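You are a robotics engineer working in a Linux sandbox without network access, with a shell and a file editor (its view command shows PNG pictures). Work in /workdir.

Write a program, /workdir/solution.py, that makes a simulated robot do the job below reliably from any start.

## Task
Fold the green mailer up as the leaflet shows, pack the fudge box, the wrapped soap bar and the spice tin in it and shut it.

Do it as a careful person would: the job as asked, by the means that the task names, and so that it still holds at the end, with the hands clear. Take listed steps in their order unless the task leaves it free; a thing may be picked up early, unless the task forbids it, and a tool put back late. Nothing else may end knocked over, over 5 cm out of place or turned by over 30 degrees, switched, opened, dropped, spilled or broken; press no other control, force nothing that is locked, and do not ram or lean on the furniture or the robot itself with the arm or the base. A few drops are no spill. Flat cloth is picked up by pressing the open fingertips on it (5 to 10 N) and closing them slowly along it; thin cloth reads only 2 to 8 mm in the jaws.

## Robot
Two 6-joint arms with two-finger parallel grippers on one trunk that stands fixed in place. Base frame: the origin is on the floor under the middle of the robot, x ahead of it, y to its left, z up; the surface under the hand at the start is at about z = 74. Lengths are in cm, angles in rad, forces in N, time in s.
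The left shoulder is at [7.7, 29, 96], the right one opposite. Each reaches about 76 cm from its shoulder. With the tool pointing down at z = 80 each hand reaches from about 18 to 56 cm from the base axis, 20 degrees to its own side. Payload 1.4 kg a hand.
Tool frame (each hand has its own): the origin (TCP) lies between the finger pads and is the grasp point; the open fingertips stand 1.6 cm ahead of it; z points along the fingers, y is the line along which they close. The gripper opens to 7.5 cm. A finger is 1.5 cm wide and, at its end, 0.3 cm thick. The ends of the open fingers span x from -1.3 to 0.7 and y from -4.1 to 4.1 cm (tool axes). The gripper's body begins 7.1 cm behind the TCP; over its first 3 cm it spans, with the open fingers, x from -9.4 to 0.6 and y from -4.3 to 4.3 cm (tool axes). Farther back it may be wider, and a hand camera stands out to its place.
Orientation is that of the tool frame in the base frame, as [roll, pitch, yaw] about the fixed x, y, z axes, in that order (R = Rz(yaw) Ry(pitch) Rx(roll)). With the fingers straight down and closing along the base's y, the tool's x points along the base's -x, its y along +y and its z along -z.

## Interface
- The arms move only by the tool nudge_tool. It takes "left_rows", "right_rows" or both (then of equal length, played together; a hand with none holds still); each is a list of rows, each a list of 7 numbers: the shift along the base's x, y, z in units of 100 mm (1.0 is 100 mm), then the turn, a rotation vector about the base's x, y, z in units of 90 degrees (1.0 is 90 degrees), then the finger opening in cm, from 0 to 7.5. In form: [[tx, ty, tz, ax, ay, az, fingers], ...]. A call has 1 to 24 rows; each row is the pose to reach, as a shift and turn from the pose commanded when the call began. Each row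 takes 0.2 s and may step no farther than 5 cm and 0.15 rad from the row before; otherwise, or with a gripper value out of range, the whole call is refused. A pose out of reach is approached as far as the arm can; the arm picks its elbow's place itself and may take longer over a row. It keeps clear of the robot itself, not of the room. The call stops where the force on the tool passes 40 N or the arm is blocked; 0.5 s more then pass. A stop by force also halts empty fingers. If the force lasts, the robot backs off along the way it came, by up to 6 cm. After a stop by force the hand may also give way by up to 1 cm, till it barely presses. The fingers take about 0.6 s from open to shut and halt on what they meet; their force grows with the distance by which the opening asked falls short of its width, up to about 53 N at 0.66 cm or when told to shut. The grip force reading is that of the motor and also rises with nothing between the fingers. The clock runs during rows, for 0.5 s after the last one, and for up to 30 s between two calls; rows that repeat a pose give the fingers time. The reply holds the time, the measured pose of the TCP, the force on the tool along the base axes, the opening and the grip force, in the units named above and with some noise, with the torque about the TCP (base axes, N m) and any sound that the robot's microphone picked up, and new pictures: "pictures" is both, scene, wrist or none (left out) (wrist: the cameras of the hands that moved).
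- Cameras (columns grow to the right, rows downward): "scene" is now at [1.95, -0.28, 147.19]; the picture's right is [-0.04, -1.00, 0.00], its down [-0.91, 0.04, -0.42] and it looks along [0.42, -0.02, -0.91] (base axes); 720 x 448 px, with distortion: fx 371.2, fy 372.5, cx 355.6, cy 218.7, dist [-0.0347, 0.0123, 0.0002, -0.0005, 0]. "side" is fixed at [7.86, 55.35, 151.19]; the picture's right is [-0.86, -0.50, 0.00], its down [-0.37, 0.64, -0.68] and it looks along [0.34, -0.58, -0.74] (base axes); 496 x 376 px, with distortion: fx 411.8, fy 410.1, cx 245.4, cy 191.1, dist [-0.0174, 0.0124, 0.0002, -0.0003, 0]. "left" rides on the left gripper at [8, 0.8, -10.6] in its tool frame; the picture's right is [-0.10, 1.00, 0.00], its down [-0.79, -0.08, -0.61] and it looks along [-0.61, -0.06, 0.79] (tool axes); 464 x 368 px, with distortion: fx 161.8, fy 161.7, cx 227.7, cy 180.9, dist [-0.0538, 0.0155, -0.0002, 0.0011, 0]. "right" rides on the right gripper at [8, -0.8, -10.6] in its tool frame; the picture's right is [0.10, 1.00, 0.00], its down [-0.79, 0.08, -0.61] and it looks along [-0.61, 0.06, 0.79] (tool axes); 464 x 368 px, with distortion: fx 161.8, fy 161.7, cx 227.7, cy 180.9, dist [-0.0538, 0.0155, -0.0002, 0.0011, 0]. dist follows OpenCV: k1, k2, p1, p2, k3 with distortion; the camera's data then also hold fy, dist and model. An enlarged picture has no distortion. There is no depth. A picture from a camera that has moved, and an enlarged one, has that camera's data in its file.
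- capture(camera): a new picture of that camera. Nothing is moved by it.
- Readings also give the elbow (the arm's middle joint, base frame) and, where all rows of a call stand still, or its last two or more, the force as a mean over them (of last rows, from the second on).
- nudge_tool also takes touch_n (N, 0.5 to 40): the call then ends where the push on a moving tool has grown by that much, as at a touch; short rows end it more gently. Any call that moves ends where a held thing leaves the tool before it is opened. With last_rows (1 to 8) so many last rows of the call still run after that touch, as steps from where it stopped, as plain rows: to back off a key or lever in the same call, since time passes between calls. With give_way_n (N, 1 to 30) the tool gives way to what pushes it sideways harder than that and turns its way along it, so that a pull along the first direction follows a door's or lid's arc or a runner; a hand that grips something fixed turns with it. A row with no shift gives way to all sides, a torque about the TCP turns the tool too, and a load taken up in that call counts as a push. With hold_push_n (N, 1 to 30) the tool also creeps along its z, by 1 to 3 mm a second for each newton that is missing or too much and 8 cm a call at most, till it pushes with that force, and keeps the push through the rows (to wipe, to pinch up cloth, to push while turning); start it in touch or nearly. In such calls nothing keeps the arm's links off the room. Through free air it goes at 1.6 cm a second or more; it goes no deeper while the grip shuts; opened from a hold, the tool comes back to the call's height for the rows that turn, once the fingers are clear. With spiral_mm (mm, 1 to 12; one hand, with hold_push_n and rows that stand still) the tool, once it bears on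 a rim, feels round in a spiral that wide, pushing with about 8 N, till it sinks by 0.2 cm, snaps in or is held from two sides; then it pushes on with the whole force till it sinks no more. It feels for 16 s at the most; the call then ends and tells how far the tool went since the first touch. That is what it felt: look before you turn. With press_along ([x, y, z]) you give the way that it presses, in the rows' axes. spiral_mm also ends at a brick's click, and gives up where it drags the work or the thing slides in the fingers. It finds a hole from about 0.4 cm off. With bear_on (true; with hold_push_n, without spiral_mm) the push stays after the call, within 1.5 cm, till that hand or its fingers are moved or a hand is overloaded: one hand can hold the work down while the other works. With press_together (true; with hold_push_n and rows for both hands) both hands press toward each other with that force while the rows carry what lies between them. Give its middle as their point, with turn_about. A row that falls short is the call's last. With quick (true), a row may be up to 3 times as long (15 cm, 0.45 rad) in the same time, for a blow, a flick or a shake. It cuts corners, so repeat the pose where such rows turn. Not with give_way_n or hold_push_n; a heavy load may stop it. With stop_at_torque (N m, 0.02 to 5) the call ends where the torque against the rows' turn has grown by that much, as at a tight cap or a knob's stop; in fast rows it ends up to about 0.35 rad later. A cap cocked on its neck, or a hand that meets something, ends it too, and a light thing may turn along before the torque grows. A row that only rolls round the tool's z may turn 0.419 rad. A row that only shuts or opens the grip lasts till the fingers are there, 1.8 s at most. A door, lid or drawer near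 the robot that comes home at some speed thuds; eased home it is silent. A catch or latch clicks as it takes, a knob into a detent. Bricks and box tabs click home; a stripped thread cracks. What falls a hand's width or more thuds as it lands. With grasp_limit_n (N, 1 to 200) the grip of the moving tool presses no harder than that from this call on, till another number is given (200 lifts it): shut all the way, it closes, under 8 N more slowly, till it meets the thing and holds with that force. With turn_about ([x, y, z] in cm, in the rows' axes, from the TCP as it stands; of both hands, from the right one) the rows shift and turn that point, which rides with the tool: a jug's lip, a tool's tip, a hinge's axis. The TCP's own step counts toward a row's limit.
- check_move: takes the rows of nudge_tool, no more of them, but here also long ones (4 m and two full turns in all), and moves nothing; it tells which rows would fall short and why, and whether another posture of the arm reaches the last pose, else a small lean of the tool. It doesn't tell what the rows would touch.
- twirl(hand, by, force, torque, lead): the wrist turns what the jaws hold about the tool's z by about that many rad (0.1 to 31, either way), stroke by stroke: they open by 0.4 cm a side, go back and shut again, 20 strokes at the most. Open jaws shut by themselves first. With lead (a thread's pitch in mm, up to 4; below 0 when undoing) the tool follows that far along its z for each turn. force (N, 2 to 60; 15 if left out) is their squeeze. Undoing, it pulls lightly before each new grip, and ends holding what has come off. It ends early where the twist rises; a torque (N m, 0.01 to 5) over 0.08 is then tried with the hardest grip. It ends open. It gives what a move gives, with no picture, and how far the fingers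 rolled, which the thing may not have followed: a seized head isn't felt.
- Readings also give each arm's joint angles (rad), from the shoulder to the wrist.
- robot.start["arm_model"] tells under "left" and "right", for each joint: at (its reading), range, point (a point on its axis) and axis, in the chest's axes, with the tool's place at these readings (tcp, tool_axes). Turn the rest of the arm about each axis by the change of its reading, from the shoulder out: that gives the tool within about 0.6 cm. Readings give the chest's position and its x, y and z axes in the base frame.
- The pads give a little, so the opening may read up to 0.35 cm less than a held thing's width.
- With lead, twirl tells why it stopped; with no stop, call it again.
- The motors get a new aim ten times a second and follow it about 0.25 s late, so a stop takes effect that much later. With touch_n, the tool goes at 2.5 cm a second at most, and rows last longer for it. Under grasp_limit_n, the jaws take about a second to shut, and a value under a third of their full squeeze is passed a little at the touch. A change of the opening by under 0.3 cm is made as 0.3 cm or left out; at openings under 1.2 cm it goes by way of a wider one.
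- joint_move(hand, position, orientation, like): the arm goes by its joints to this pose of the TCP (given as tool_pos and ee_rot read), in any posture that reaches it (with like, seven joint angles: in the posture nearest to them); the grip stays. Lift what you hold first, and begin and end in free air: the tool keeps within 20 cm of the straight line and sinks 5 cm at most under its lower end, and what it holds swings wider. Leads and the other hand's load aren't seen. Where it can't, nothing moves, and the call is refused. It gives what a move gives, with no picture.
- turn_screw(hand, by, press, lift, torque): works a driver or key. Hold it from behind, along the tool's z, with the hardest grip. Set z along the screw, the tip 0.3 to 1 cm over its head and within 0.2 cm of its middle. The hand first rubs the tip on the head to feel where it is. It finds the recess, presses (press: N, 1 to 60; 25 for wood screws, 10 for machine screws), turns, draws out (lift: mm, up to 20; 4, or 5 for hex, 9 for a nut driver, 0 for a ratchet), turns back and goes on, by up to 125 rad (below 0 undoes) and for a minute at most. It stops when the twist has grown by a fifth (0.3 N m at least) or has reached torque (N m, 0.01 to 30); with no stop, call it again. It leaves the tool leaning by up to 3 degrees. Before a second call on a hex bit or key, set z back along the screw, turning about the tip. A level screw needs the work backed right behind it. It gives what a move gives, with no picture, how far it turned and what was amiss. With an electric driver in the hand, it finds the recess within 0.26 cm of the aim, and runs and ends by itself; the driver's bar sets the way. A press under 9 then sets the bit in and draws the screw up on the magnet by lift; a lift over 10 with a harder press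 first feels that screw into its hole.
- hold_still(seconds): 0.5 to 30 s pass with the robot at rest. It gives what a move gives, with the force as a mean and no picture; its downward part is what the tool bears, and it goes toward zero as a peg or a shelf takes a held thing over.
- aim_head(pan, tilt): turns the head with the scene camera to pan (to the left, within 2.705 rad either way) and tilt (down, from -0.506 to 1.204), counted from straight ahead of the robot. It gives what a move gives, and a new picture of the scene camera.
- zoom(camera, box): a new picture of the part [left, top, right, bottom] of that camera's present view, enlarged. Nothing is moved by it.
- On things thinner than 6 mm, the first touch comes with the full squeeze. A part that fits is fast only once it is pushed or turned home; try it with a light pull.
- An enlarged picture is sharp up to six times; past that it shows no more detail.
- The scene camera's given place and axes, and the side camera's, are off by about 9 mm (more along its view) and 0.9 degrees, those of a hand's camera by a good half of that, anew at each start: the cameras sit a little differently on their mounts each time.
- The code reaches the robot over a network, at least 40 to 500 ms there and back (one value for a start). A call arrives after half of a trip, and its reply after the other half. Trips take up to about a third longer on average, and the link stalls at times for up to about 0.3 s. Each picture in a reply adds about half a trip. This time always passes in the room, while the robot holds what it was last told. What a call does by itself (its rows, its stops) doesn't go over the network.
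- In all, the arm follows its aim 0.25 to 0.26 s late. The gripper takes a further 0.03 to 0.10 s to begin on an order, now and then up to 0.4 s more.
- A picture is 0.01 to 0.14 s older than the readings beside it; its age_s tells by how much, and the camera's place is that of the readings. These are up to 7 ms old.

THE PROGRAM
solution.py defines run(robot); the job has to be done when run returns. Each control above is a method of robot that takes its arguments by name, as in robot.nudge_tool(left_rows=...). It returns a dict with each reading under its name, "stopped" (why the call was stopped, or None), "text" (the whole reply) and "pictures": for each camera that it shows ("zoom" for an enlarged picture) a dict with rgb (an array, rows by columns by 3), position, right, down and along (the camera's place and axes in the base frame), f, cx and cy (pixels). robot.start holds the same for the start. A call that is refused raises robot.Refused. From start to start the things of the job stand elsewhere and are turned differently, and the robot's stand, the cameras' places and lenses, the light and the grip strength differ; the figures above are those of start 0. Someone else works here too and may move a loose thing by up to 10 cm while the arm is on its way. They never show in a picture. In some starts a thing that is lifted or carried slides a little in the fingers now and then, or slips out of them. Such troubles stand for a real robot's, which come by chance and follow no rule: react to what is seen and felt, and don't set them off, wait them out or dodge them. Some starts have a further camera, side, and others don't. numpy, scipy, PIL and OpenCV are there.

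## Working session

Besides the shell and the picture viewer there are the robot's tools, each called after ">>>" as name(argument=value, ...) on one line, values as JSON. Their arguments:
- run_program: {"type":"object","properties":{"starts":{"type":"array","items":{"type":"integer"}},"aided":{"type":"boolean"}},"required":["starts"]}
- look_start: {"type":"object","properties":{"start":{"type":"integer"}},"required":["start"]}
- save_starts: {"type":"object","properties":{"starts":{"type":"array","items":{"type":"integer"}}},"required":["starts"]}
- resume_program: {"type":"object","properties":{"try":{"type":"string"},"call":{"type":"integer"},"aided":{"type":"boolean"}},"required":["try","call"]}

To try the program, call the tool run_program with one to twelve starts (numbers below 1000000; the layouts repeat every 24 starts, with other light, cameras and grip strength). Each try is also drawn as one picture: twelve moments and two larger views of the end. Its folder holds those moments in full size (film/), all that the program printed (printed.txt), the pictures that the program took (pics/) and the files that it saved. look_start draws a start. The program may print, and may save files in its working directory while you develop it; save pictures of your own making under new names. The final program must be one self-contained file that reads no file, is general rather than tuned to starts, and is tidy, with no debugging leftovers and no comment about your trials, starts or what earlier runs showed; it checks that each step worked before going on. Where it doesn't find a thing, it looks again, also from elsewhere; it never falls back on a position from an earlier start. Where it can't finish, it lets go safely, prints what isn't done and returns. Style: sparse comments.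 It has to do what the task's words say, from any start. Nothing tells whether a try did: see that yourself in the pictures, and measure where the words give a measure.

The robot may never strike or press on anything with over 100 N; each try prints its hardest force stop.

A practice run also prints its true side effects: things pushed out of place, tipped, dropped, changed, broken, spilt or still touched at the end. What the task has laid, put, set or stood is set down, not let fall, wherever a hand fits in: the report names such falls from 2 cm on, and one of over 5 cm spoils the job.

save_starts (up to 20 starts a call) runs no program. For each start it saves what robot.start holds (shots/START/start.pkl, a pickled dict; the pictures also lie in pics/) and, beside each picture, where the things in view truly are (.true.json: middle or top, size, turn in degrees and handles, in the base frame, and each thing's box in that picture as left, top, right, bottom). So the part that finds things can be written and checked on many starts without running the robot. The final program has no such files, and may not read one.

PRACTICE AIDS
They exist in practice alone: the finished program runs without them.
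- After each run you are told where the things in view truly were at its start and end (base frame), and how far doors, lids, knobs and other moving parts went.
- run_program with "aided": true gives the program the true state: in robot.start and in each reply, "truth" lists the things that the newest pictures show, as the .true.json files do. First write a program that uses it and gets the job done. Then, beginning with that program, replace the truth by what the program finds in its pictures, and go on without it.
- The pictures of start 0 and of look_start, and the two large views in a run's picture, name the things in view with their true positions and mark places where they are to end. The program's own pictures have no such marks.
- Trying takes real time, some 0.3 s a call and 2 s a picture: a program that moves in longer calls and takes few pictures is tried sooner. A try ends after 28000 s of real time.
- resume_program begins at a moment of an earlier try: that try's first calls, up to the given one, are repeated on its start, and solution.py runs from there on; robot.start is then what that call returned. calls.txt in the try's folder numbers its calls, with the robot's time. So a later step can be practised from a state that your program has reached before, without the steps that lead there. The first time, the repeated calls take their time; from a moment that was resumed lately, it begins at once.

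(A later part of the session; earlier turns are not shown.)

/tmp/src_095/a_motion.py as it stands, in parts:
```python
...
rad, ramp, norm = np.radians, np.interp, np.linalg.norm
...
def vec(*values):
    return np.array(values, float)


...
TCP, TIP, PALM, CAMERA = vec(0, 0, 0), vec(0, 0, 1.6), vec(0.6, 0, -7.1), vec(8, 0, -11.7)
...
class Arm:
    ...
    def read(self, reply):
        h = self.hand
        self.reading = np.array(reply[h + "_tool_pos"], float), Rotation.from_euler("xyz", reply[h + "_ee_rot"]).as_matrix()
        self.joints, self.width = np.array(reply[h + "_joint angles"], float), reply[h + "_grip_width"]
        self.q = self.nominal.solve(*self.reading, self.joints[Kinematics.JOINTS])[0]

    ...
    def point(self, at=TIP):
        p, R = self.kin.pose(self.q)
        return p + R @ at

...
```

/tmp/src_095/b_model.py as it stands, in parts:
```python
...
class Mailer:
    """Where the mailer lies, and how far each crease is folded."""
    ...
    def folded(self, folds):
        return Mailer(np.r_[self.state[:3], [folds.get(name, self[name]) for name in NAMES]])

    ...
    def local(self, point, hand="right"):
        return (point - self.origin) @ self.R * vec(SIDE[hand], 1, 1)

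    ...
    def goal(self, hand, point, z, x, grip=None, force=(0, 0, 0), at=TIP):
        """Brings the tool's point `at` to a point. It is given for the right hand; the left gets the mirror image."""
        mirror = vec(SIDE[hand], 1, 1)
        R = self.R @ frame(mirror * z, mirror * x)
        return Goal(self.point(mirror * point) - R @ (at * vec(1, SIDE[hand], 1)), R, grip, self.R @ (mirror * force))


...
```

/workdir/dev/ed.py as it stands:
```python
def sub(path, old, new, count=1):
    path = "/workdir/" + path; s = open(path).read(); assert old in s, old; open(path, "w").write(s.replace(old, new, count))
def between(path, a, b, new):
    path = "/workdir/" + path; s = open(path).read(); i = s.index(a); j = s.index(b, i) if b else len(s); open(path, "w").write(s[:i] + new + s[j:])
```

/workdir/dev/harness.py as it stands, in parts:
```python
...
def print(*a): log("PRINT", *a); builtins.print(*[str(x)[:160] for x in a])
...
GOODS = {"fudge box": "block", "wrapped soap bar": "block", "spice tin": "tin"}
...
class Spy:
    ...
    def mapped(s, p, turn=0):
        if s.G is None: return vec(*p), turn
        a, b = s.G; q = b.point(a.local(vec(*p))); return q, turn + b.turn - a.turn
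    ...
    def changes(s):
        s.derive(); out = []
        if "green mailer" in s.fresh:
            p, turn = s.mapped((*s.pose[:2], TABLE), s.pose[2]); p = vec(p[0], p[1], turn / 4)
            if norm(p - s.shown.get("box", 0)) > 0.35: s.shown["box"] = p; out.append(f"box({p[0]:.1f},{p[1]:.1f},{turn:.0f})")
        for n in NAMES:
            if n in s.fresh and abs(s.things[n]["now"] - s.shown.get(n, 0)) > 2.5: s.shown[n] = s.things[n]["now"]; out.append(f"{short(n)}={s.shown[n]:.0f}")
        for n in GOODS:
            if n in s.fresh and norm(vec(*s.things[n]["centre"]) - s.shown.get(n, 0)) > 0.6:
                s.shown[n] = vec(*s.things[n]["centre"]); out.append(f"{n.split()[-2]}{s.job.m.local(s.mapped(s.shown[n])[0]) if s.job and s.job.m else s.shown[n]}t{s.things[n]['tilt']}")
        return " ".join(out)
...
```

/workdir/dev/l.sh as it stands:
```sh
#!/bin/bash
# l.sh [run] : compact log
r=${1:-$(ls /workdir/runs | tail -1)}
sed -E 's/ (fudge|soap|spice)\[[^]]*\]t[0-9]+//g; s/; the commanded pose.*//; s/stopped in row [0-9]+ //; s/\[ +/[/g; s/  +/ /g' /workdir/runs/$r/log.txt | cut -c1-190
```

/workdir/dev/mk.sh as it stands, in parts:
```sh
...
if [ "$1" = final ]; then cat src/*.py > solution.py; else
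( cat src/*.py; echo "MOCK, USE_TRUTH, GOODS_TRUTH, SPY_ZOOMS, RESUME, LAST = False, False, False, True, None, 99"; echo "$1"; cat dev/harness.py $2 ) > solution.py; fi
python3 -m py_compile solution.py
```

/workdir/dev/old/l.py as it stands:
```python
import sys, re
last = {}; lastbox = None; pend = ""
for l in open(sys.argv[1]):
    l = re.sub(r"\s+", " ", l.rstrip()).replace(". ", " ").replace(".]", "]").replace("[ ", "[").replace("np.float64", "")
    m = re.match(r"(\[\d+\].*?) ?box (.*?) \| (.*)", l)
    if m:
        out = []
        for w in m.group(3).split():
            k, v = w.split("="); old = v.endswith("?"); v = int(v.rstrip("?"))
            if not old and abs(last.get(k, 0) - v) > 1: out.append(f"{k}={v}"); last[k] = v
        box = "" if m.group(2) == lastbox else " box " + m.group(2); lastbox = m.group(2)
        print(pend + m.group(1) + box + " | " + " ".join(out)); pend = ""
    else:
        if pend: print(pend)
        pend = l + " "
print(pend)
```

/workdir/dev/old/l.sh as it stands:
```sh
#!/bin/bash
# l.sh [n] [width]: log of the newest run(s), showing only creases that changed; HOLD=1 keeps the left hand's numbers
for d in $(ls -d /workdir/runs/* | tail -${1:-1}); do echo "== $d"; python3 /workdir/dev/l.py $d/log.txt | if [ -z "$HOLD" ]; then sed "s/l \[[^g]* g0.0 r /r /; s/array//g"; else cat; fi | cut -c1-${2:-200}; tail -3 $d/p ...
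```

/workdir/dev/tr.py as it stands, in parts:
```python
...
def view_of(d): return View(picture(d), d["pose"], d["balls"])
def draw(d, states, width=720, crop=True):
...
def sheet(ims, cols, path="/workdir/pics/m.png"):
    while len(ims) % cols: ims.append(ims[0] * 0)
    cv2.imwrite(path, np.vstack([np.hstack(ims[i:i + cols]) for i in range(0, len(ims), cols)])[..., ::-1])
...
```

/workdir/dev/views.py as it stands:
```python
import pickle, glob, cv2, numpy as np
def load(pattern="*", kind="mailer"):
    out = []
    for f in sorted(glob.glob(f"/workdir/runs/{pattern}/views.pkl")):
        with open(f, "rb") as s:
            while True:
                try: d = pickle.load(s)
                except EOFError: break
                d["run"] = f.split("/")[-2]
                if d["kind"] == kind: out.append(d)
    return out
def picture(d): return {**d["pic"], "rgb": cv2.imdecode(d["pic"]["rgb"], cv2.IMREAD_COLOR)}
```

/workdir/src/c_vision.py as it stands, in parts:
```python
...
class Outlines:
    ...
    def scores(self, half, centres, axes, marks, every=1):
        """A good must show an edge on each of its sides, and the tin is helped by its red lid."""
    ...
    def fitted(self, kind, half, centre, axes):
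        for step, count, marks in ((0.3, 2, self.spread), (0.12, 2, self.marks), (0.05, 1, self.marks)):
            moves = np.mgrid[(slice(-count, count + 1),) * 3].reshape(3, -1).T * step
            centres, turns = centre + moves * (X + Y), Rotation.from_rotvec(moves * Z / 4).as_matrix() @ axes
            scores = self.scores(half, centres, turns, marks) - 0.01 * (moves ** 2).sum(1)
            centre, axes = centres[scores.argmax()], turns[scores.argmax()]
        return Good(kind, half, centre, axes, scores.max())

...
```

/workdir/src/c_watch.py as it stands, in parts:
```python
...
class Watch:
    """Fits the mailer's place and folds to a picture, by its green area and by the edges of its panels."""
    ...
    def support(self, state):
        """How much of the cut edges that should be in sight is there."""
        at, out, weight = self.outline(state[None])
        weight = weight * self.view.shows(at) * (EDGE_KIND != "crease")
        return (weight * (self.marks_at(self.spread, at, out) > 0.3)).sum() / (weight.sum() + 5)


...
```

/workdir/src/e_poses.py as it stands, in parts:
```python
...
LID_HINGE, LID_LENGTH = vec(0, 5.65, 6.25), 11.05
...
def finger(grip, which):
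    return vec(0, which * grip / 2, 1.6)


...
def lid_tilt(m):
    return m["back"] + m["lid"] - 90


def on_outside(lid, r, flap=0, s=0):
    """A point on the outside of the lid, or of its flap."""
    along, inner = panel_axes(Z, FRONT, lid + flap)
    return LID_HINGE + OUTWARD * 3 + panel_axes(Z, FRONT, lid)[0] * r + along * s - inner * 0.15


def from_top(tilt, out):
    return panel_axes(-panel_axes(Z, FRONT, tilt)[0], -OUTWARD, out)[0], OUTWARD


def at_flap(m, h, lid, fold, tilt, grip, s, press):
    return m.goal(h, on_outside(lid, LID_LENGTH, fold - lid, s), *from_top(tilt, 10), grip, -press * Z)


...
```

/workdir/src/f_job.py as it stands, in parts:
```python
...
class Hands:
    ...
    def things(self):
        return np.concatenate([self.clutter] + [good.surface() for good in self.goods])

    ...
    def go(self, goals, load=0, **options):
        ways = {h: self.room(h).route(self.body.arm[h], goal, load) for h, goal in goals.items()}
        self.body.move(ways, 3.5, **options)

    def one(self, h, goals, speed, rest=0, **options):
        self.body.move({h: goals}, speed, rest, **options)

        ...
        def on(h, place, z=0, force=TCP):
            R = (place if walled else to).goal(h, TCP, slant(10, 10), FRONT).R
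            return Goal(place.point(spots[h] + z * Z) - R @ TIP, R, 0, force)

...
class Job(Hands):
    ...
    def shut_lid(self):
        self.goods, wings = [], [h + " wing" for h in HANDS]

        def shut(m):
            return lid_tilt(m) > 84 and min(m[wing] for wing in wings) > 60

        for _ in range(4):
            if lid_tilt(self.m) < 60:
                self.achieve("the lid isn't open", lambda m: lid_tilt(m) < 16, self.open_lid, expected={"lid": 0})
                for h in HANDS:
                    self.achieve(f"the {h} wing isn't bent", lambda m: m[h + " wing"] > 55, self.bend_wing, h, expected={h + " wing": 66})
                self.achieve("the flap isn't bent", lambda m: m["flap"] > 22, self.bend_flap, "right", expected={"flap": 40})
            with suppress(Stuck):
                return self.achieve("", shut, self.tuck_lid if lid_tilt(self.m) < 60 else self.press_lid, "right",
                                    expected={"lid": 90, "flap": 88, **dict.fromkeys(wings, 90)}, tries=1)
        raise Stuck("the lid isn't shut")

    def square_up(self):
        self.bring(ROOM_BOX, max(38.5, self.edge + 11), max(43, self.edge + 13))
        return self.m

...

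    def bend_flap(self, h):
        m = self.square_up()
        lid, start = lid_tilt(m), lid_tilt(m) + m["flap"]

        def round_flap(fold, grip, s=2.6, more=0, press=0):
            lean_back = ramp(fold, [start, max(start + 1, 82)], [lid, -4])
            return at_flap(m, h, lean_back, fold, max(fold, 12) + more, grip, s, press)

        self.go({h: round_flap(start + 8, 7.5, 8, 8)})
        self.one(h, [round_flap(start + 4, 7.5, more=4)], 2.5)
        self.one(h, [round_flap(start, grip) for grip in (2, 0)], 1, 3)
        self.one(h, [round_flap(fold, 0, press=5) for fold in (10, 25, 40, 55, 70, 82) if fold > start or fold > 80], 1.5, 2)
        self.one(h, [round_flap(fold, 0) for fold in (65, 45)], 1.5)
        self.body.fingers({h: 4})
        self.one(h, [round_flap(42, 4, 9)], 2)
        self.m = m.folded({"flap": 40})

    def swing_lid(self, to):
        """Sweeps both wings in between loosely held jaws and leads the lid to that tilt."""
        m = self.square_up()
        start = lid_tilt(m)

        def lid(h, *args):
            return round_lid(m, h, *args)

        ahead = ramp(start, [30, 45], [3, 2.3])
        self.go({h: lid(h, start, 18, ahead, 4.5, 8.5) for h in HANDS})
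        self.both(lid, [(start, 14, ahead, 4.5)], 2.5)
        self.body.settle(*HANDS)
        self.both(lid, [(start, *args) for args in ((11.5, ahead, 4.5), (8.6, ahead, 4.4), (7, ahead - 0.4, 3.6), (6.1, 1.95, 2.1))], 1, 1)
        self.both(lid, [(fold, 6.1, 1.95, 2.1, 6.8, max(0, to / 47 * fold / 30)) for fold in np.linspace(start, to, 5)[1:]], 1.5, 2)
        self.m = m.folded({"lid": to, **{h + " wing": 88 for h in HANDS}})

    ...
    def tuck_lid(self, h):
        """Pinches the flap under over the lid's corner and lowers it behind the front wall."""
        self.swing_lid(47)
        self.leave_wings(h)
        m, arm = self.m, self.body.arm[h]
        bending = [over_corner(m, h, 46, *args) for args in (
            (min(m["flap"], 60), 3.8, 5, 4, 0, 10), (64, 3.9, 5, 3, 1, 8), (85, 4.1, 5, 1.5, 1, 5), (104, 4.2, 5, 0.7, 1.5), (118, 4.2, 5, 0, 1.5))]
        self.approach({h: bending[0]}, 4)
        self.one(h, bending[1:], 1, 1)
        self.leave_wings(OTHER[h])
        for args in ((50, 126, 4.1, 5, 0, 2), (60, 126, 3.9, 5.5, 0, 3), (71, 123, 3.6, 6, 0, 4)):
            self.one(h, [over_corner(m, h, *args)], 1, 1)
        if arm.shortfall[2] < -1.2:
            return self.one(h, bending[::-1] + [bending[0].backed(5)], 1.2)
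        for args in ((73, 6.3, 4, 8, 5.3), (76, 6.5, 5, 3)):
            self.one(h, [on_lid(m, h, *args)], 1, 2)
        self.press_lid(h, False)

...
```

```bash
cd /workdir && for r in 095_start26 095_start30; do dev/l.sh $r | sed -n '/^== 20/,$p' | grep -v "^ \[[0-9]*\] |"; done
```

```text
== 20 bend_flap ('right',) call 438 t 847
 [439] r[3. 4.4 25. ] d[-0. 0.5 0.3] g7.5 | 
 [440] r[3. 5.3 19.6] d[-0. 0.4 0.3] g7.5 | 
 [441] r[2.9 5.5 19.6] d[0.1 0.4 0.3] g0.2 | box(41.4,0.2,-1) lid=5 flap=5
 [442] r[2.9 3.5 17.4] d[0.1 0.4 0.4] g0.2 | flap=76
 [443] r[2.7 1.1 13.9] d[0.3 -0.4 -0.6] g7.0 | flap=99
 [444] r[3.1 -2.8 20. ] d[-0.1 -0.1 0.1] g7.0 | back=91 lid=1 flap=49
LOOK[446] (41.4,0.1,-1) s0.79 left right front=88 back=88 lid=6 flap=46 LW=68 RW=67
== 20 bend_flap ('right',) call 446 t 870
 [447] r[2.9 -1.7 21.3] d[0.1 0.1 0.3] g7.5 | 
 [448] r[3.2 2.9 18.8] d[-0.2 0. 0.1] g7.5 | 
 [449] r[2.9 2.8 19.1] d[0.1 -0. -0.1] g0.2 | 
 [450] r[2.9 3.5 17.5] d[0.1 0.4 0.3] g0.2 | flap=84
 [451] r[2.8 0.7 13.3] d[0.2 0. 0. ] g7.1 | flap=120
 [452] r[2.9 -2.9 20.1] d[0.1 0. 0. ] g7.0 | flap=62
LOOK[454] (41.3,0.0,-1) s0.76 left right front=88 back=88 lid=5 flap=60 LW=69 RW=67
== 21 tuck_lid ('right',) call 454 t 892
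 [455] l[18.1 4.7 14.5] d[-0.1 -0.2 0.2] g4.5 r[18. 4.6 14.6] d[0. -0.2 0.1] g4.5 | 
 [456] l[13.9 4.1 12.4] d[0.1 0.5 0.6] g4.5 r[13.9 4.1 12.8] d[0.1 0.4 0.2] g4.5 | 
 [457] l[13.9 4.9 13.1] d[0.1 -0.3 -0.1] g4.5 r[13.9 4.7 12.8] d[0.1 -0.2 0.2] g4.5 | 
 [458] l[13.9 4.5 13. ] d[0.1 0. 0. ] g4.5 r[14. 4.4 12.9] d[-0. 0.2 0.1] g4.5 | 
 [459] l[6.9 4.7 12.4] d[-0.8 -0.3 0.6] g2.1 r[6.8 4.5 12.3] d[-0.7 -0.1 0.7] g2.1 | box(41.3,-0.3,-2) LW=135 RW=145
 [460] l[6.6 0.2 9.6] d[-0.5 -0.1 0.6] g2.1 r[6.6 0.1 9.6] d[-0.5 0. 0.6] g2.1 | box(40.7,-0.3,-1) lid=44
 [461] r[18.1 -0.2 11.5] d[-0.1 -0.2 0. ] g3.6 | RW=88
 [463] r[4.1 -3.5 17.3] d[0. 0.4 0.1] g7.5 | 
 [464] r[3.7 -2.8 13.4] d[-0.7 0.3 0.2] g7.5 | flap=68
 >>[465] (left hand): the held thing left the tool
 [466] r[3.2 -1.6 10.4] d[-0.2 0.8 -0.5] g5.7 | box(40.8,-0.5,0) flap=107
 [467] l[18. -0.3 11.3] d[0. -0.1 0.2] g3.6 | LW=88
 [468] r[3.1 -1.2 9.8] d[-0.1 0.5 -0.4] g5.0 | lid=48 flap=121
 >>[469] (right hand): the held thing left the tool
 [470] r[3.1 -1.7 8.6] d[-0.1 0.3 -0. ] g4.6 | lid=59 flap=127
 >>[471] (right hand): the held thing left the tool
 [472] r[3. -2. 7.1] d[-0. -0. 0.2] g4.5 | lid=71
 [473] r[3. -2.2 8. ] d[0. -0.8 -0.1] g5.2 | box(41.1,-0.3,0) lid=66 flap=114
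 [474] r[2.9 -3.2 7.8] d[0.1 -1.1 -0. ] g7.5 | flap=104
 [475] r[3. -4.3 6.4] d[0. -0.8 0.4] g7.5 | box(40.5,-0.3,-2) lid=86 flap=93
 [476] r[3.1 -4.2 6.1] d[-0.1 -0.9 0.2] g7.5 | lid=91 flap=88
 [477] r[3.2 -4.4 14.2] d[-0.2 -0.2 0.2] g7.5 | 
LOOK[481] (40.4,-0.3,-2) s0.80 left right front=88 back=88 lid=95 flap=83 LW=68 RW=70 ERR LW:68/89 RW:70/89
PRINT FINISHED
PRINT steps 1 2 3 4 5 6 7 8 9 11 12 13 14 15 16 18 19 20 20 21 t 944
== 20 bend_flap ('right',) call 464 t 886
 [465] r[3. 4.6 25.2] d[0. 0.4 0.1] g7.5 | 
 [466] r[3.1 5.5 19.8] d[-0.1 0.3 0.1] g7.5 | 
 [467] r[2.8 5.6 19.8] d[0.2 0.3 0.1] g0.2 | box(41.2,-0.9,-0) lid=5 flap=6
 [468] r[2.9 3.6 17.6] d[0.1 0.3 0.2] g0.2 | flap=76
 [469] r[2.8 0.8 13.6] d[0.2 -0.1 -0.3] g7.0 | flap=108
 [470] r[2.9 -2.9 20.1] d[0.1 0. 0. ] g7.0 | lid=1 flap=55
LOOK[472] (41.2,-0.9,0) s0.82 left right front=88 back=88 lid=6 flap=51 LW=69 RW=67
== 21 tuck_lid ('right',) call 472 t 908
 [473] l[18.2 4.3 14.8] d[-0.2 -0.1 -0.1] g4.6 r[18. 4.3 14.8] d[-0. -0.1 -0.1] g4.5 | 
 [474] l[13.8 4.1 13.1] d[0.2 0.2 -0.1] g4.6 r[13.8 3.7 12.5] d[0.2 0.6 0.4] g4.5 | 
 [475] l[14. 4.7 13. ] d[-0. -0.4 -0. ] g4.6 r[13.9 4.4 12.8] d[0.1 -0. 0.1] g4.5 | 
 [476] l[14. 4.2 12.9] d[0. 0.2 0. ] g4.6 r[14. 4.4 13.2] d[0. -0.1 -0.2] g4.5 | 
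 [477] l[6.9 4.5 12.3] d[-0.8 -0.3 0.7] g1.2 r[6.7 4.4 12.6] d[-0.6 -0.2 0.4] g2.1 | LW=157 RW=141
 [478] l[6.6 0. 9.6] d[-0.5 0.1 0.6] g2.1 r[6.6 -0.1 9.9] d[-0.5 0.1 0.4] g2.1 | box(40.6,-0.7,0) lid=44 LW=144 RI=97
 [479] r[18. -0.2 11.4] d[0. -0.2 0.1] g3.6 | lid=41 RW=88
 [481] r[4.1 -3.4 17.9] d[-0. 0.1 0.1] g7.5 | 
 [482] r[3.5 -2.8 14.3] d[-0.5 0.2 -0. ] g7.5 | flap=60
 [483] r[3.4 -1.9 10.6] d[-0.4 1.1 -0.7] g5.5 | box(40.9,-0.8,1) lid=48 flap=99
 [484] l[18.1 -0.2 11.4] d[-0.1 -0.2 0.1] g3.6 | LW=88
 [485] r[3.1 -1.5 9.9] d[-0.1 0.8 -0.5] g5.2 | box(41.7,-0.5,1) lid=55 flap=102
 [486] r[3. -1.8 8.5] d[-0. 0.5 0. ] g4.8 | lid=66 flap=110
 [487] r[3. -2.1 6.9] d[0. 0.1 0.4] g4.6 | lid=77 flap=114
 [488] r[3. -2.5 7.7] d[-0. -0.5 0.2] g5.4 | lid=74 flap=102
 [489] r[3. -3.5 7.5] d[0. -0.9 0.3] g7.5 | 
 [490] r[3. -4. 6.5] d[-0. -1.1 0.4] g7.5 | box(41.3,-0.5,-0) lid=87 flap=93
 [491] r[3.1 -4. 6.1] d[-0.1 -1.1 0.1] g7.5 | lid=91 flap=88
 [492] r[3.4 -4.2 14.3] d[-0.4 -0.4 0.1] g7.5 | 
LOOK[494] (41.3,-0.5,-0) s0.78 left right front=88 back=88 lid=95 flap=83 LW=69 RW=68 ERR LW:69/89 RW:68/89
PRINT FINISHED
PRINT steps 1 2 3 4 5 6 7 8 9 11 12 13 14 15 15 16 18 19 20 21 t 958
```

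```bash
cd /workdir && python3 - <<'EOF'
exec(open("dev/ed.py").read())
J = "src/f_job.py"
between(J, "    def bend_flap(self, h):", "    def swing_lid(", '''    def bend_flap(self, h):
        """Grips the flap and turns it level while the lid leans back; then the rear finger alone pushes it on."""
        m = self.square_up()
        lid, start = lid_tilt(m), lid_tilt(m) + m["flap"]

        def round_flap(fold, grip, s=2.8, more=0, press=0):
            lean_back = ramp(fold, [start, max(start + 8, 60)], [lid, -25])
            return at_flap(m, h, lean_back, fold, max(fold, 12) + more, grip, s, press * vec(0, 0.25, -1), TIP)

        def behind_flap(lid, fold, tilt, grip, s, press=0):
            return at_flap(m, h, lid, fold, tilt, grip, s, -press * Z, finger(grip, -1))

        self.go({h: round_flap(start + 8, 7.5, 8, 8)})
        self.one(h, [round_flap(start + 4, 7.5, more=4)], 2.5)
        self.one(h, [round_flap(start, grip) for grip in (2, 0)], 1, 3)
        for fold in (10, 25, 40, 55, 70, 82):
            if fold > start or fold > 80: self.one(h, [round_flap(fold, 0, press=4.5)], 1.5)
        for args in ((-24, 82, 75, 2, 3, 6), (-22, 88, 58, 5, 3.3, 6), (-20, 100, 45, 7, 3.4, 6), (-18, 114, 45, 7, 3.2, 6.5)):
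            self.one(h, [behind_flap(*args)], 1.2, 1)
        self.one(h, [behind_flap(lid, fold, 45, 7, s) for lid, fold, s in ((-15, 100, 3.4), (-10, 80, 3.6), (-5, 60, 5), (-5, 50, 8))], 2)
        self.m = m.folded({"flap": 66, "lid": -4})

''')
sub(J, '''m["flap"] > 22, self.bend_flap, "right", expected={"flap": 40})''', '''m["flap"] > 54, self.bend_flap, "right", expected={"flap": 66, "lid": -4})''')
sub("src/e_poses.py", '''def at_flap(m, h, lid, fold, tilt, grip, s, press):
    return m.goal(h, on_outside(lid, LID_LENGTH, fold - lid, s), *from_top(tilt, 10), grip, -press * Z)''', '''def at_flap(m, h, lid, fold, tilt, grip, s, force, at):
    return m.goal(h, on_outside(lid, LID_LENGTH, fold - lid, s), *from_top(tilt, 10), grip, force, at)''')
sub(J, '''            (min(m["flap"], 60), 3.8, 5, 4, 0, 10), (64, 3.9, 5, 3, 1, 8), (85, 4.1''', '''            (min(m["flap"], 70), 4, 5, 4, 0, 10), (85, 4.1''')
H = "dev/harness.py"
sub(H, '''        for n in GOODS:
            if n in s.fresh and norm''', '''        if s.step in ("bend_flap", "tuck_lid") and "flap" in s.fresh and s.job.m:
            hinge = s.mapped(s.things["flap"]["pivot"])[0]; a = s.job.body.arm["right"]; m = s.job.m
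            out.append(f"hinge{m.local(hinge)[1:]} rear{m.local(a.point(finger(a.width, -1)))[1:]} front{m.local(a.point(finger(a.width, 1)))[1:]}")
        for n in GOODS:
            if n in s.fresh and norm''')
EOF
dev/mk.sh "RESUME=('095_start29', 20)"
```

```text
(no output)
```

>>> resume_program(try="095_start29", call=525, aided=true)

```text
start 29: the program ran to its end; ended at 1419 s after 87 calls; force stops 0; side effects: none; picture: runs/100_start29/film.png
truly, at the start (base frame, cm): green mailer middle [46.4, -3.9, 74.1], turned -71.0 degrees; fudge box middle [41.4, -41.9, 75.0], turned -70.0 degrees; green mailer inside top [46.7, -3.7, 74.3], turned -71.0 degrees; wrapped soap bar middle [53.0, -41.6, 75.0], turned -89.0 degrees; spice tin middle [50.2, 20.1, 75.0], turned -77.0 degrees; green mailer left front ear middle [34.4, 4.7, 74.1], turned to -0.0 degrees (shut 90.0, open 0.0); green mailer left wall top middle [41.1, 11.5, 74.1], turned to 0.0 degrees (shut 90.0, open 0.0); green mailer left outer wall middle [42.2, 8.3, 74.1], turned to -0.0 degrees (shut 90.0, open 0.0); green mailer left inner wall middle [40.0, 14.7, 74.1], turned to 0.0 degrees (shut 90.0, open 0.0); green mailer right front ear middle [42.2, -18.0, 74.1], turned to -0.0 degrees (shut 90.0, open 0.0); green mailer front wall middle [38.2, -6.7, 74.1], turned to 0.0 degrees (shut 90.0, open 0.0); green mailer left back ear middle [50.6, 10.3, 74.1], turned to 0.0 degrees (shut 90.0, open 0.0); green mailer right inner wall middle [52.7, -22.4, 74.1], turned to 0.0 degrees (shut 90.0, open 0.0); green mailer right wall top middle [51.7, -19.3, 74.1], turned to 0.0 degrees (shut 90.0, open 0.0); green mailer right outer wall middle [50.6, -16.1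, 74.1], turned to -0.0 degrees (shut 90.0, open 0.0); green mailer back wall middle [54.6, -1.0, 74.1], turned to -0.0 degrees (shut 90.0, open 0.0)
truly, at the end (base frame, cm): green mailer middle [52.5, 1.0, 74.1], turned -70.0 degrees; fudge box middle [53.9, -4.3, 75.3], turned 20.0 degrees; green mailer inside top [52.9, 1.2, 74.3], turned -70.0 degrees; wrapped soap bar middle [50.0, 5.9, 75.3], turned 21.0 degrees; spice tin middle [51.6, 0.9, 75.3], turned -27.0 degrees; green mailer left wall top middle [49.2, 10.0, 80.3], turned to 88.4 degrees (shut 90.0, open 0.0); green mailer left lid wing middle [49.4, 9.1, 82.0], turned to 91.5 degrees (shut 90.0, open 0.0); green mailer left front ear middle [46.3, 8.9, 77.0], turned to 89.5 degrees (shut 90.0, open 0.0); green mailer left outer wall middle [49.1, 10.3, 77.2], turned to 89.6 degrees (shut 90.0, open 0.0); green mailer left inner wall middle [49.4, 9.6, 77.3], turned to 90.9 degrees (shut 90.0, open 0.0)
truly, parts that move: green mailer left front ear turns from 90 (shut) to 0 (open) degrees: -0 at the start, -0 to 89.5 on the way, 89.5 at the end; green mailer left wall top turns from 90 (shut) to 0 (open) degrees: 0 at the start, 0 to 89.7 on the way, 88.4 at the end; green mailer left outer wall turns from 90 (shut) to 0 (open) degrees: -0 at the start, -0 to 89.6 on the way, 89.6 at the end; green mailer left inner wall turns from 90 (shut) to 0 (open) degrees: 0 at the start, 0 to 90.9 on the way, 90.9 at the end; green mailer right front ear turns from 90 (shut) to 0 (open) degrees: -0 at the start, -0 to -0 on the way, -0 at the end; green mailer front wall turns from 90 (shut) to 0 (open) degrees: 0 at the start, 0 to 91.2 on the way, 90.8 at the end; green mailer left back ear turns from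 90 (shut) to 0 (open) degrees: 0 at the start, 0 to 0 on the way, 0 at the end; green mailer right inner wall turns from 90 (shut) to 0 (open) degrees: 0 at the start, 0 to 100.9 on the way, 100.9 at the end
NOT FINISHED the mailer can't be slid within reach
steps 20 21 22 t 1418
```

```bash
cd /workdir && dev/l.sh | grep -v filling
```

```text
== 20 bend_flap ('right',) call 526 t 1214
 [527] r[3. 5.3 25.3] d[-0. -0.3 -0.1] g7.5 | box(40.0,-1.8,-0) front=89 back=90 LT=90 LI=90 LW=69 RO=90 RT=80 RI=99 RW=69 hinge[5.5 17.2] rear[8.8 26.6] front[1.8 24. ]
 [528] r[2.9 5.5 20. ] d[0.1 0.2 0.1] g7.5 | hinge[5.5 17.2] rear[9.1 21. ] front[1.9 19. ]
 [529] r[2.8 5.3 20.1] d[0.2 0.2 0. ] g0.2 | box(41.3,-1.9,-0) lid=6 flap=5 hinge[5.6 17.2] rear[5.4 20.1] front[5.2 20.1]
 [530] r[2.8 5.4 20. ] d[0.2 0.4 0.1] g0.2 | hinge[5.7 17.2] rear[5.5 20. ] front[5.3 20. ]
 [531] r[2.9 5.5 19.9] d[0.1 1. -0.1] g0.2 | flap=19 hinge[6.2 17.2] rear[5.6 19.9] front[5.4 19.9]
 [532] r[2.8 6.9 19.4] d[0.2 0.2 -0.3] g0.2 | base=6 lid=3 flap=44 hinge[8.4 17.1] rear[7. 19.5] front[6.8 19.4]
 [533] r[2.7 7.6 18.6] d[0.3 0.1 -0.5] g0.2 | base=11 flap=64 hinge[9.8 16.9] rear[7.7 18.7] front[7.6 18.6]
 [534] r[2.7 8. 17.7] d[0.3 -0.2 -0.4] g0.2 | flap=82 hinge[10.7 16.8] rear[8. 17.8] front[7.9 17.6]
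 [535] r[2.8 7.6 17.2] d[0.2 -0.1 -0.4] g0.2 | flap=94 hinge[10.4 16.8] rear[7.6 17.3] front[7.6 17.1]
 [536] r[2.6 7. 16. ] d[0.4 -0.1 -0.1] g2.0 | lid=-1 flap=101 hinge[9.9 16.9] rear[7.3 17. ] front[6.7 15. ]
 [537] r[2.9 5. 14.6] d[0.1 0.2 0. ] g5.1 | base=4 flap=108 hinge[8.7 17.1] rear[6.4 16.8] front[3.6 12.4]
 [538] r[2.9 3.5 13.7] d[0.1 0.1 -0. ] g7.0 | flap=120 hinge[8.1 17.2] rear[6. 16.2] front[1. 11.3]
 [539] r[3.1 2.7 11.4] d[-0.1 0.9 1.7] g7.0 | flap=145 hinge[8.1 17.2] rear[5.3 13.7] front[0.1 9. ]
 [540] r[3.1 -1.6 20.2] d[-0.1 -0.3 -0.2] g7.0 | box(43.0,-2.5,8) base=0 flap=77 hinge[8.8 17.2] rear[0.9 22.7] front[-4. 17.7]
 [541] | LO=90 hinge[8.8 17.2] rear[-12.5 22.4] front[-12.5 22.4]
LOOK[542] (43.0,-2.6,8) s0.79 left right front=88 back=88 flap=76 LW=70 RW=69
== 21 tuck_lid ('right',) call 542 t 1245
 [543] l[18.1 4.7 14.4] d[-0.1 0.3 0.4] g4.5 r[18.6 6.4 13.7] d[-0.1 0.2 0.2] g4.5 | hinge[5.9 17.2] rear[4.2 13.5] front[8.6 13.9]
 [544] l[13.8 4.5 13. ] d[0.2 0.4 0.1] g4.5 r[13.9 4.4 12.1] d[0.1 0.6 0.9] g4.5 | hinge[5.9 17.2] rear[2.2 12.2] front[6.6 12. ]
 [545] l[13.9 5.3 13. ] d[0.1 -0.3 0.1] g4.5 r[14. 5.2 13.1] d[0. -0.2 -0. ] g4.5 | hinge[5.9 17.2] rear[3. 13.1] front[7.5 13. ]
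 [546] l[13.9 5.1 13. ] d[0.1 -0.1 0.1] g4.5 r[13.9 4.9 13.3] d[0.1 0.1 -0.3] g4.5 | hinge[5.9 17.2] rear[2.7 13.4] front[7.2 13.3]
 [547] l[6.8 4.5 12.9] d[-0.6 -0.7 -0. ] g1.9 r[7.2 5.3 12.9] d[-1.1 -0.4 0.2] g2.1 | box(43.1,-2.3,11) LW=146 RW=129 hinge[5.6 17.2] rear[4.2 12.9] front[6.3 12.8]
 [548] l[6.4 -0.3 9.5] d[-0.3 0.3 0.6] g1.9 r[6.6 0.1 9.9] d[-0.5 -0. 0.3] g2.1 | box(41.9,-2.0,10) lid=42 LW=152 RW=134 hinge[-3.1 14.2] rear[-0.7 9.1] front[0.8 10.7]
 [549] r[18.2 -0.1 11.6] d[-0.2 -0.3 -0.1] g3.6 | lid=39 RW=87 hinge[-2.6 14.6] rear[-1.3 10.3] front[1.2 12.9]
 [551] r[4. -2.9 16.5] d[0.1 0. 0.3] g7.5 | hinge[-2.6 14.6] rear[0.8 17.1] front[-6.6 15.8]
 [552] r[3.3 -2.6 12.8] d[-0.3 0.3 0.1] g7.5 | flap=83 hinge[-2.7 14.6] rear[1.1 13.4] front[-6.3 12.2]
 [553] r[2.9 -1.2 10.3] d[0.1 0.5 -0.4] g5.6 | flap=118 hinge[-2.8 14.3] rear[1.6 10.3] front[-4.1 10.4]
 [554] l[17.9 -0.5 11.5] d[0.1 0.2 0. ] g3.6 | LW=127 hinge[-2.7 14.4] rear[1.7 10.3] front[-4. 10.4]
 >>[555] (right hand): the held thing left the tool
 [556] r[2.9 -1. 10.5] d[0.1 0.3 -1.1] g5.2 | box(42.9,-1.8,10) lid=46 flap=112 LW=92 hinge[-2.5 13.8] rear[1.6 10.7] front[-3.6 10.3]
 >>[557] (right hand): the held thing left the tool
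 [558] r[3. -0.9 8.7] d[-0. -0.5 -0.2] g4.7 | box(42.4,-1.9,10) lid=53 flap=134 hinge[-3.9 12.7] rear[1.3 9.4] front[-3.1 8.1]
 [559] r[3. -1.5 7.5] d[-0. -0.5 -0.1] g4.6 | lid=64 hinge[-5.1 10.8] rear[0.5 8.5] front[-3.6 6.4]
 [560] r[3.1 -1.8 8.2] d[-0.1 -1.2 -0.3] g5.3 | lid=59 flap=124 hinge[-4.7 11.6] rear[0.8 8.7] front[-4.4 7.7]
 [561] r[3. -2.7 8. ] d[-0. -1.7 -0.2] g7.5 | flap=99 hinge[-4.9 11.5] rear[1. 8.4] front[-6.4 7.5]
 [562] r[3. -3.3 6.7] d[-0. -1.8 0.2] g7.5 | lid=81 flap=75 hinge[-6.1 7.8] rear[0.4 7. ] front[-7.1 6.5]
 [563] r[3.2 -3.3 6.5] d[-0.2 -1.8 -0.3] g7.5 | lid=85 flap=61 hinge[-6.2 7. ] rear[0.4 6.6] front[-7.1 6.4]
 [564] r[3.5 -4.1 14.2] d[-0.5 -0.5 0.2] g7.5 | box(42.1,-2.0,9) lid=50 flap=65 hinge[-3.8 13.1] rear[-0.3 14.2] front[-7.8 14.1]
 [565] | hinge[-3.8 13.1] rear[-21.2 22.3] front[-21.2 22.3]
LOOK[568] (42.1,-2.0,9) s0.54 left right front=88 back=88 lid=54 flap=58 LW=87 RW=79 ERR RW:79/88
LOOK[570] (42.2,-2.0,9) s0.57 left right front=88 back=88 lid=54 flap=58 LW=87 RW=80 ERR RW:80/88
== 22 open_lid () call 570 t 1314
 [572] r[5.2 -6.4 10.3] d[0.1 0.3 0.2] g4.5 | box(43.2,-1.7,14) lid=60 flap=72
 [573] r[4. -6.8 3.6] d[-0.8 1.1 0.2] g4.5 | box(43.9,-1.2,16) lid=77 flap=86
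 [574] r[3.7 -6. 3.7] d[-0.5 0.3 0.1] g0.0 | box(44.4,-1.0,17) lid=50 flap=78
 [575] r[0.5 -6.3 3.9] d[-0.3 0.1 -0.1] g0.0 |
 [576] r[0.2 -6.2 3.8] d[0. 0.1 -0. ] g0.0 | flap=82
 [577] r[-0. -6.5 3.8] d[0.2 0.3 0. ] g3.0 | box(45.4,-0.9,16) flap=88
 [578] r[2.1 -6.7 10.7] d[0.2 -0.3 -0.3] g3.0 | flap=77
 [579] | lid=47
LOOK[580] (45.4,-1.0,15) s0.52 left right front=88 back=88 lid=51 flap=68 LW=91 RW=81 ERR flap:68/77
LOOK[582] (45.4,-1.0,15) s0.60 left right front=88 back=88 lid=51 flap=68 LW=87 RW=81 ERR flap:68/77
 [583] r[5.1 -6.4 10.3] d[0.2 0.3 0.1] g4.5 | box(46.4,-0.7,20) lid=58 flap=79
 [584] r[3.7 -6.7 3.7] d[-0.5 1.1 0.1] g4.5 | box(47.2,0.0,22) lid=73 flap=90
 [585] r[3.4 -6. 3.6] d[-0.2 0.4 0.2] g0.0 | lid=51 flap=81
 [586] r[-0.1 -9.7 3.4] d[-0.2 0.1 0.4] g0.0 | flap=77
 [587] r[-0.4 -9.6 3.9] d[0.1 0. -0.1] g0.0 | 
 [588] r[-0.5 -9.6 3.9] d[0.1 0. -0.1] g3.0 | 
 [589] r[1.4 -10.5 10.9] d[0.2 -0.1 -0.5] g3.0 | 
LOOK[591] (47.4,0.0,22) s0.64 left right front=88 back=88 lid=55 flap=70 LW=92 RW=81 ERR RW:81/88
 [592] l[5.7 -6.6 10.4] d[-0.4 0.4 0.1] g4.5 | box(48.1,0.2,19) lid=59
 [593] l[3.9 -6.2 3.7] d[-0.7 0.5 0.1] g4.5 | box(50.1,0.0,14) lid=76 flap=86
 [594] l[3.1 -5.6 3.9] d[0.1 -0. -0.1] g0.0 | lid=50 flap=78
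 [595] l[7.2 -9.4 3.3] d[-0.2 0.1 0.5] g0.0 | 
 [596] l[7.3 -9.4 3.7] d[-0.2 0. 0.1] g0.0 | 
 [597] l[7.1 -9.3 3.9] d[-0. -0. -0.1] g0.0 | 
 [598] l[6.9 -9.2 4.1] d[0.2 -0.1 -0.3] g3.0 | 
 [599] l[9. -9. 10.7] d[0.3 -0. -0.3] g3.0 | 
LOOK[601] (50.4,-0.1,13) s0.74 left right front=88 back=88 lid=55 flap=69 LW=91 RW=80 ERR flap:69/77 RW:80/88
 [603] r[5.5 -6.6 10.3] d[-0.2 0.5 0.2] g4.5 | box(51.4,0.2,18) lid=54 flap=83
 [604] r[3.7 -6.4 3.6] d[-0.5 0.7 0.2] g4.5 | box(52.4,1.0,20) lid=70 flap=93
 [605] r[3.5 -5.9 3.5] d[-0.3 0.2 0.3] g0.0 | lid=50 flap=80
 [606] r[0.1 -14.7 3.3] d[-0.4 0. 0.5] g0.0 | flap=77
 [607] r[-0.4 -14.7 3.9] d[0.2 0.1 -0.1] g0.0 | 
 [608] r[-0. -14.7 3.8] d[-0.2 0.1 0. ] g0.0 | 
 [609] r[0. -14.7 3.8] d[-0.3 0.1 0. ] g3.0 | 
 [610] r[1.6 -15.8 10.2] d[0.2 0.2 0.2] g3.0 | 
LOOK[612] (52.6,1.0,20) s0.65 left right front=88 back=88 lid=55 flap=70 LW=91 RW=80
PRINT NOT FINISHED the mailer can't be slid within reach
PRINT steps 20 21 22 t 1418
```

```bash
cd /workdir
cat > dev/t1.py <<'EOF'
exec(open('/workdir/dev/tr.py').read())
ims = []
for d in load("099*") + load("100*")[1:3] + [d for d in load("095*") if d["step"] == "tuck_lid"]:
    if d["step"] != "tuck_lid": continue
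    v = view_of(d); g = [Mailer(s) for s in d["guesses"]]; t = Mailer(d["true"])
    w = Watch(v, g[0], d["changed"])
    for name, guess in (("shut", g[0]), ("ajar", g[0].folded({"lid": 52, "flap": 55})), ("true", t)):
        s = w.fitted(guess.state); m = Mailer(s)
        print(d["run"], name, f"true {t['lid']:.0f} {t['flap']:.0f}: lid {m['lid']:.0f} flap {m['flap']:.0f} x {m.x - t.x:.1f} score {w.scores(s[None])[0]:.0f} sup {w.support(s):.2f}")
    ims.append(draw(d, [w.fitted(g[0].state), t.state], 600))
sheet(ims, 3)
EOF
OMP_NUM_THREADS=1 python3 dev/t1.py
```

```text
099_start29 shut true 54 29: lid 54 flap 48 x 0.1 score 270 sup 0.73
099_start29 ajar true 54 29: lid 54 flap 48 x 0.1 score 270 sup 0.73
099_start29 true true 54 29: lid 55 flap 28 x 0.1 score 260 sup 0.79
100_start29 shut true 50 65: lid 56 flap 44 x 0.0 score 276 sup 0.52
100_start29 ajar true 50 65: lid 68 flap 49 x 0.0 score 275 sup 0.65
100_start29 true true 50 65: lid 54 flap 59 x -0.0 score 271 sup 0.65
100_start29 shut true 50 65: lid 95 flap 83 x 0.1 score 289 sup 0.61
100_start29 ajar true 50 65: lid 54 flap 58 x 0.1 score 300 sup 0.58
100_start29 true true 50 65: lid 54 flap 59 x 0.0 score 283 sup 0.72
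095_start26 shut true 91 88: lid 95 flap 109 x -0.1 score 311 sup 0.80
095_start26 ajar true 91 88: lid 60 flap 98 x -0.1 score 296 sup 0.71
095_start26 true true 91 88: lid 92 flap 85 x -0.1 score 292 sup 0.81
095_start30 shut true 91 88: lid 95 flap 83 x -0.0 score 322 sup 0.79
095_start30 ajar true 91 88: lid 61 flap 99 x -0.0 score 275 sup 0.62
095_start30 true true 91 88: lid 92 flap 85 x 0.0 score 282 sup 0.82
```

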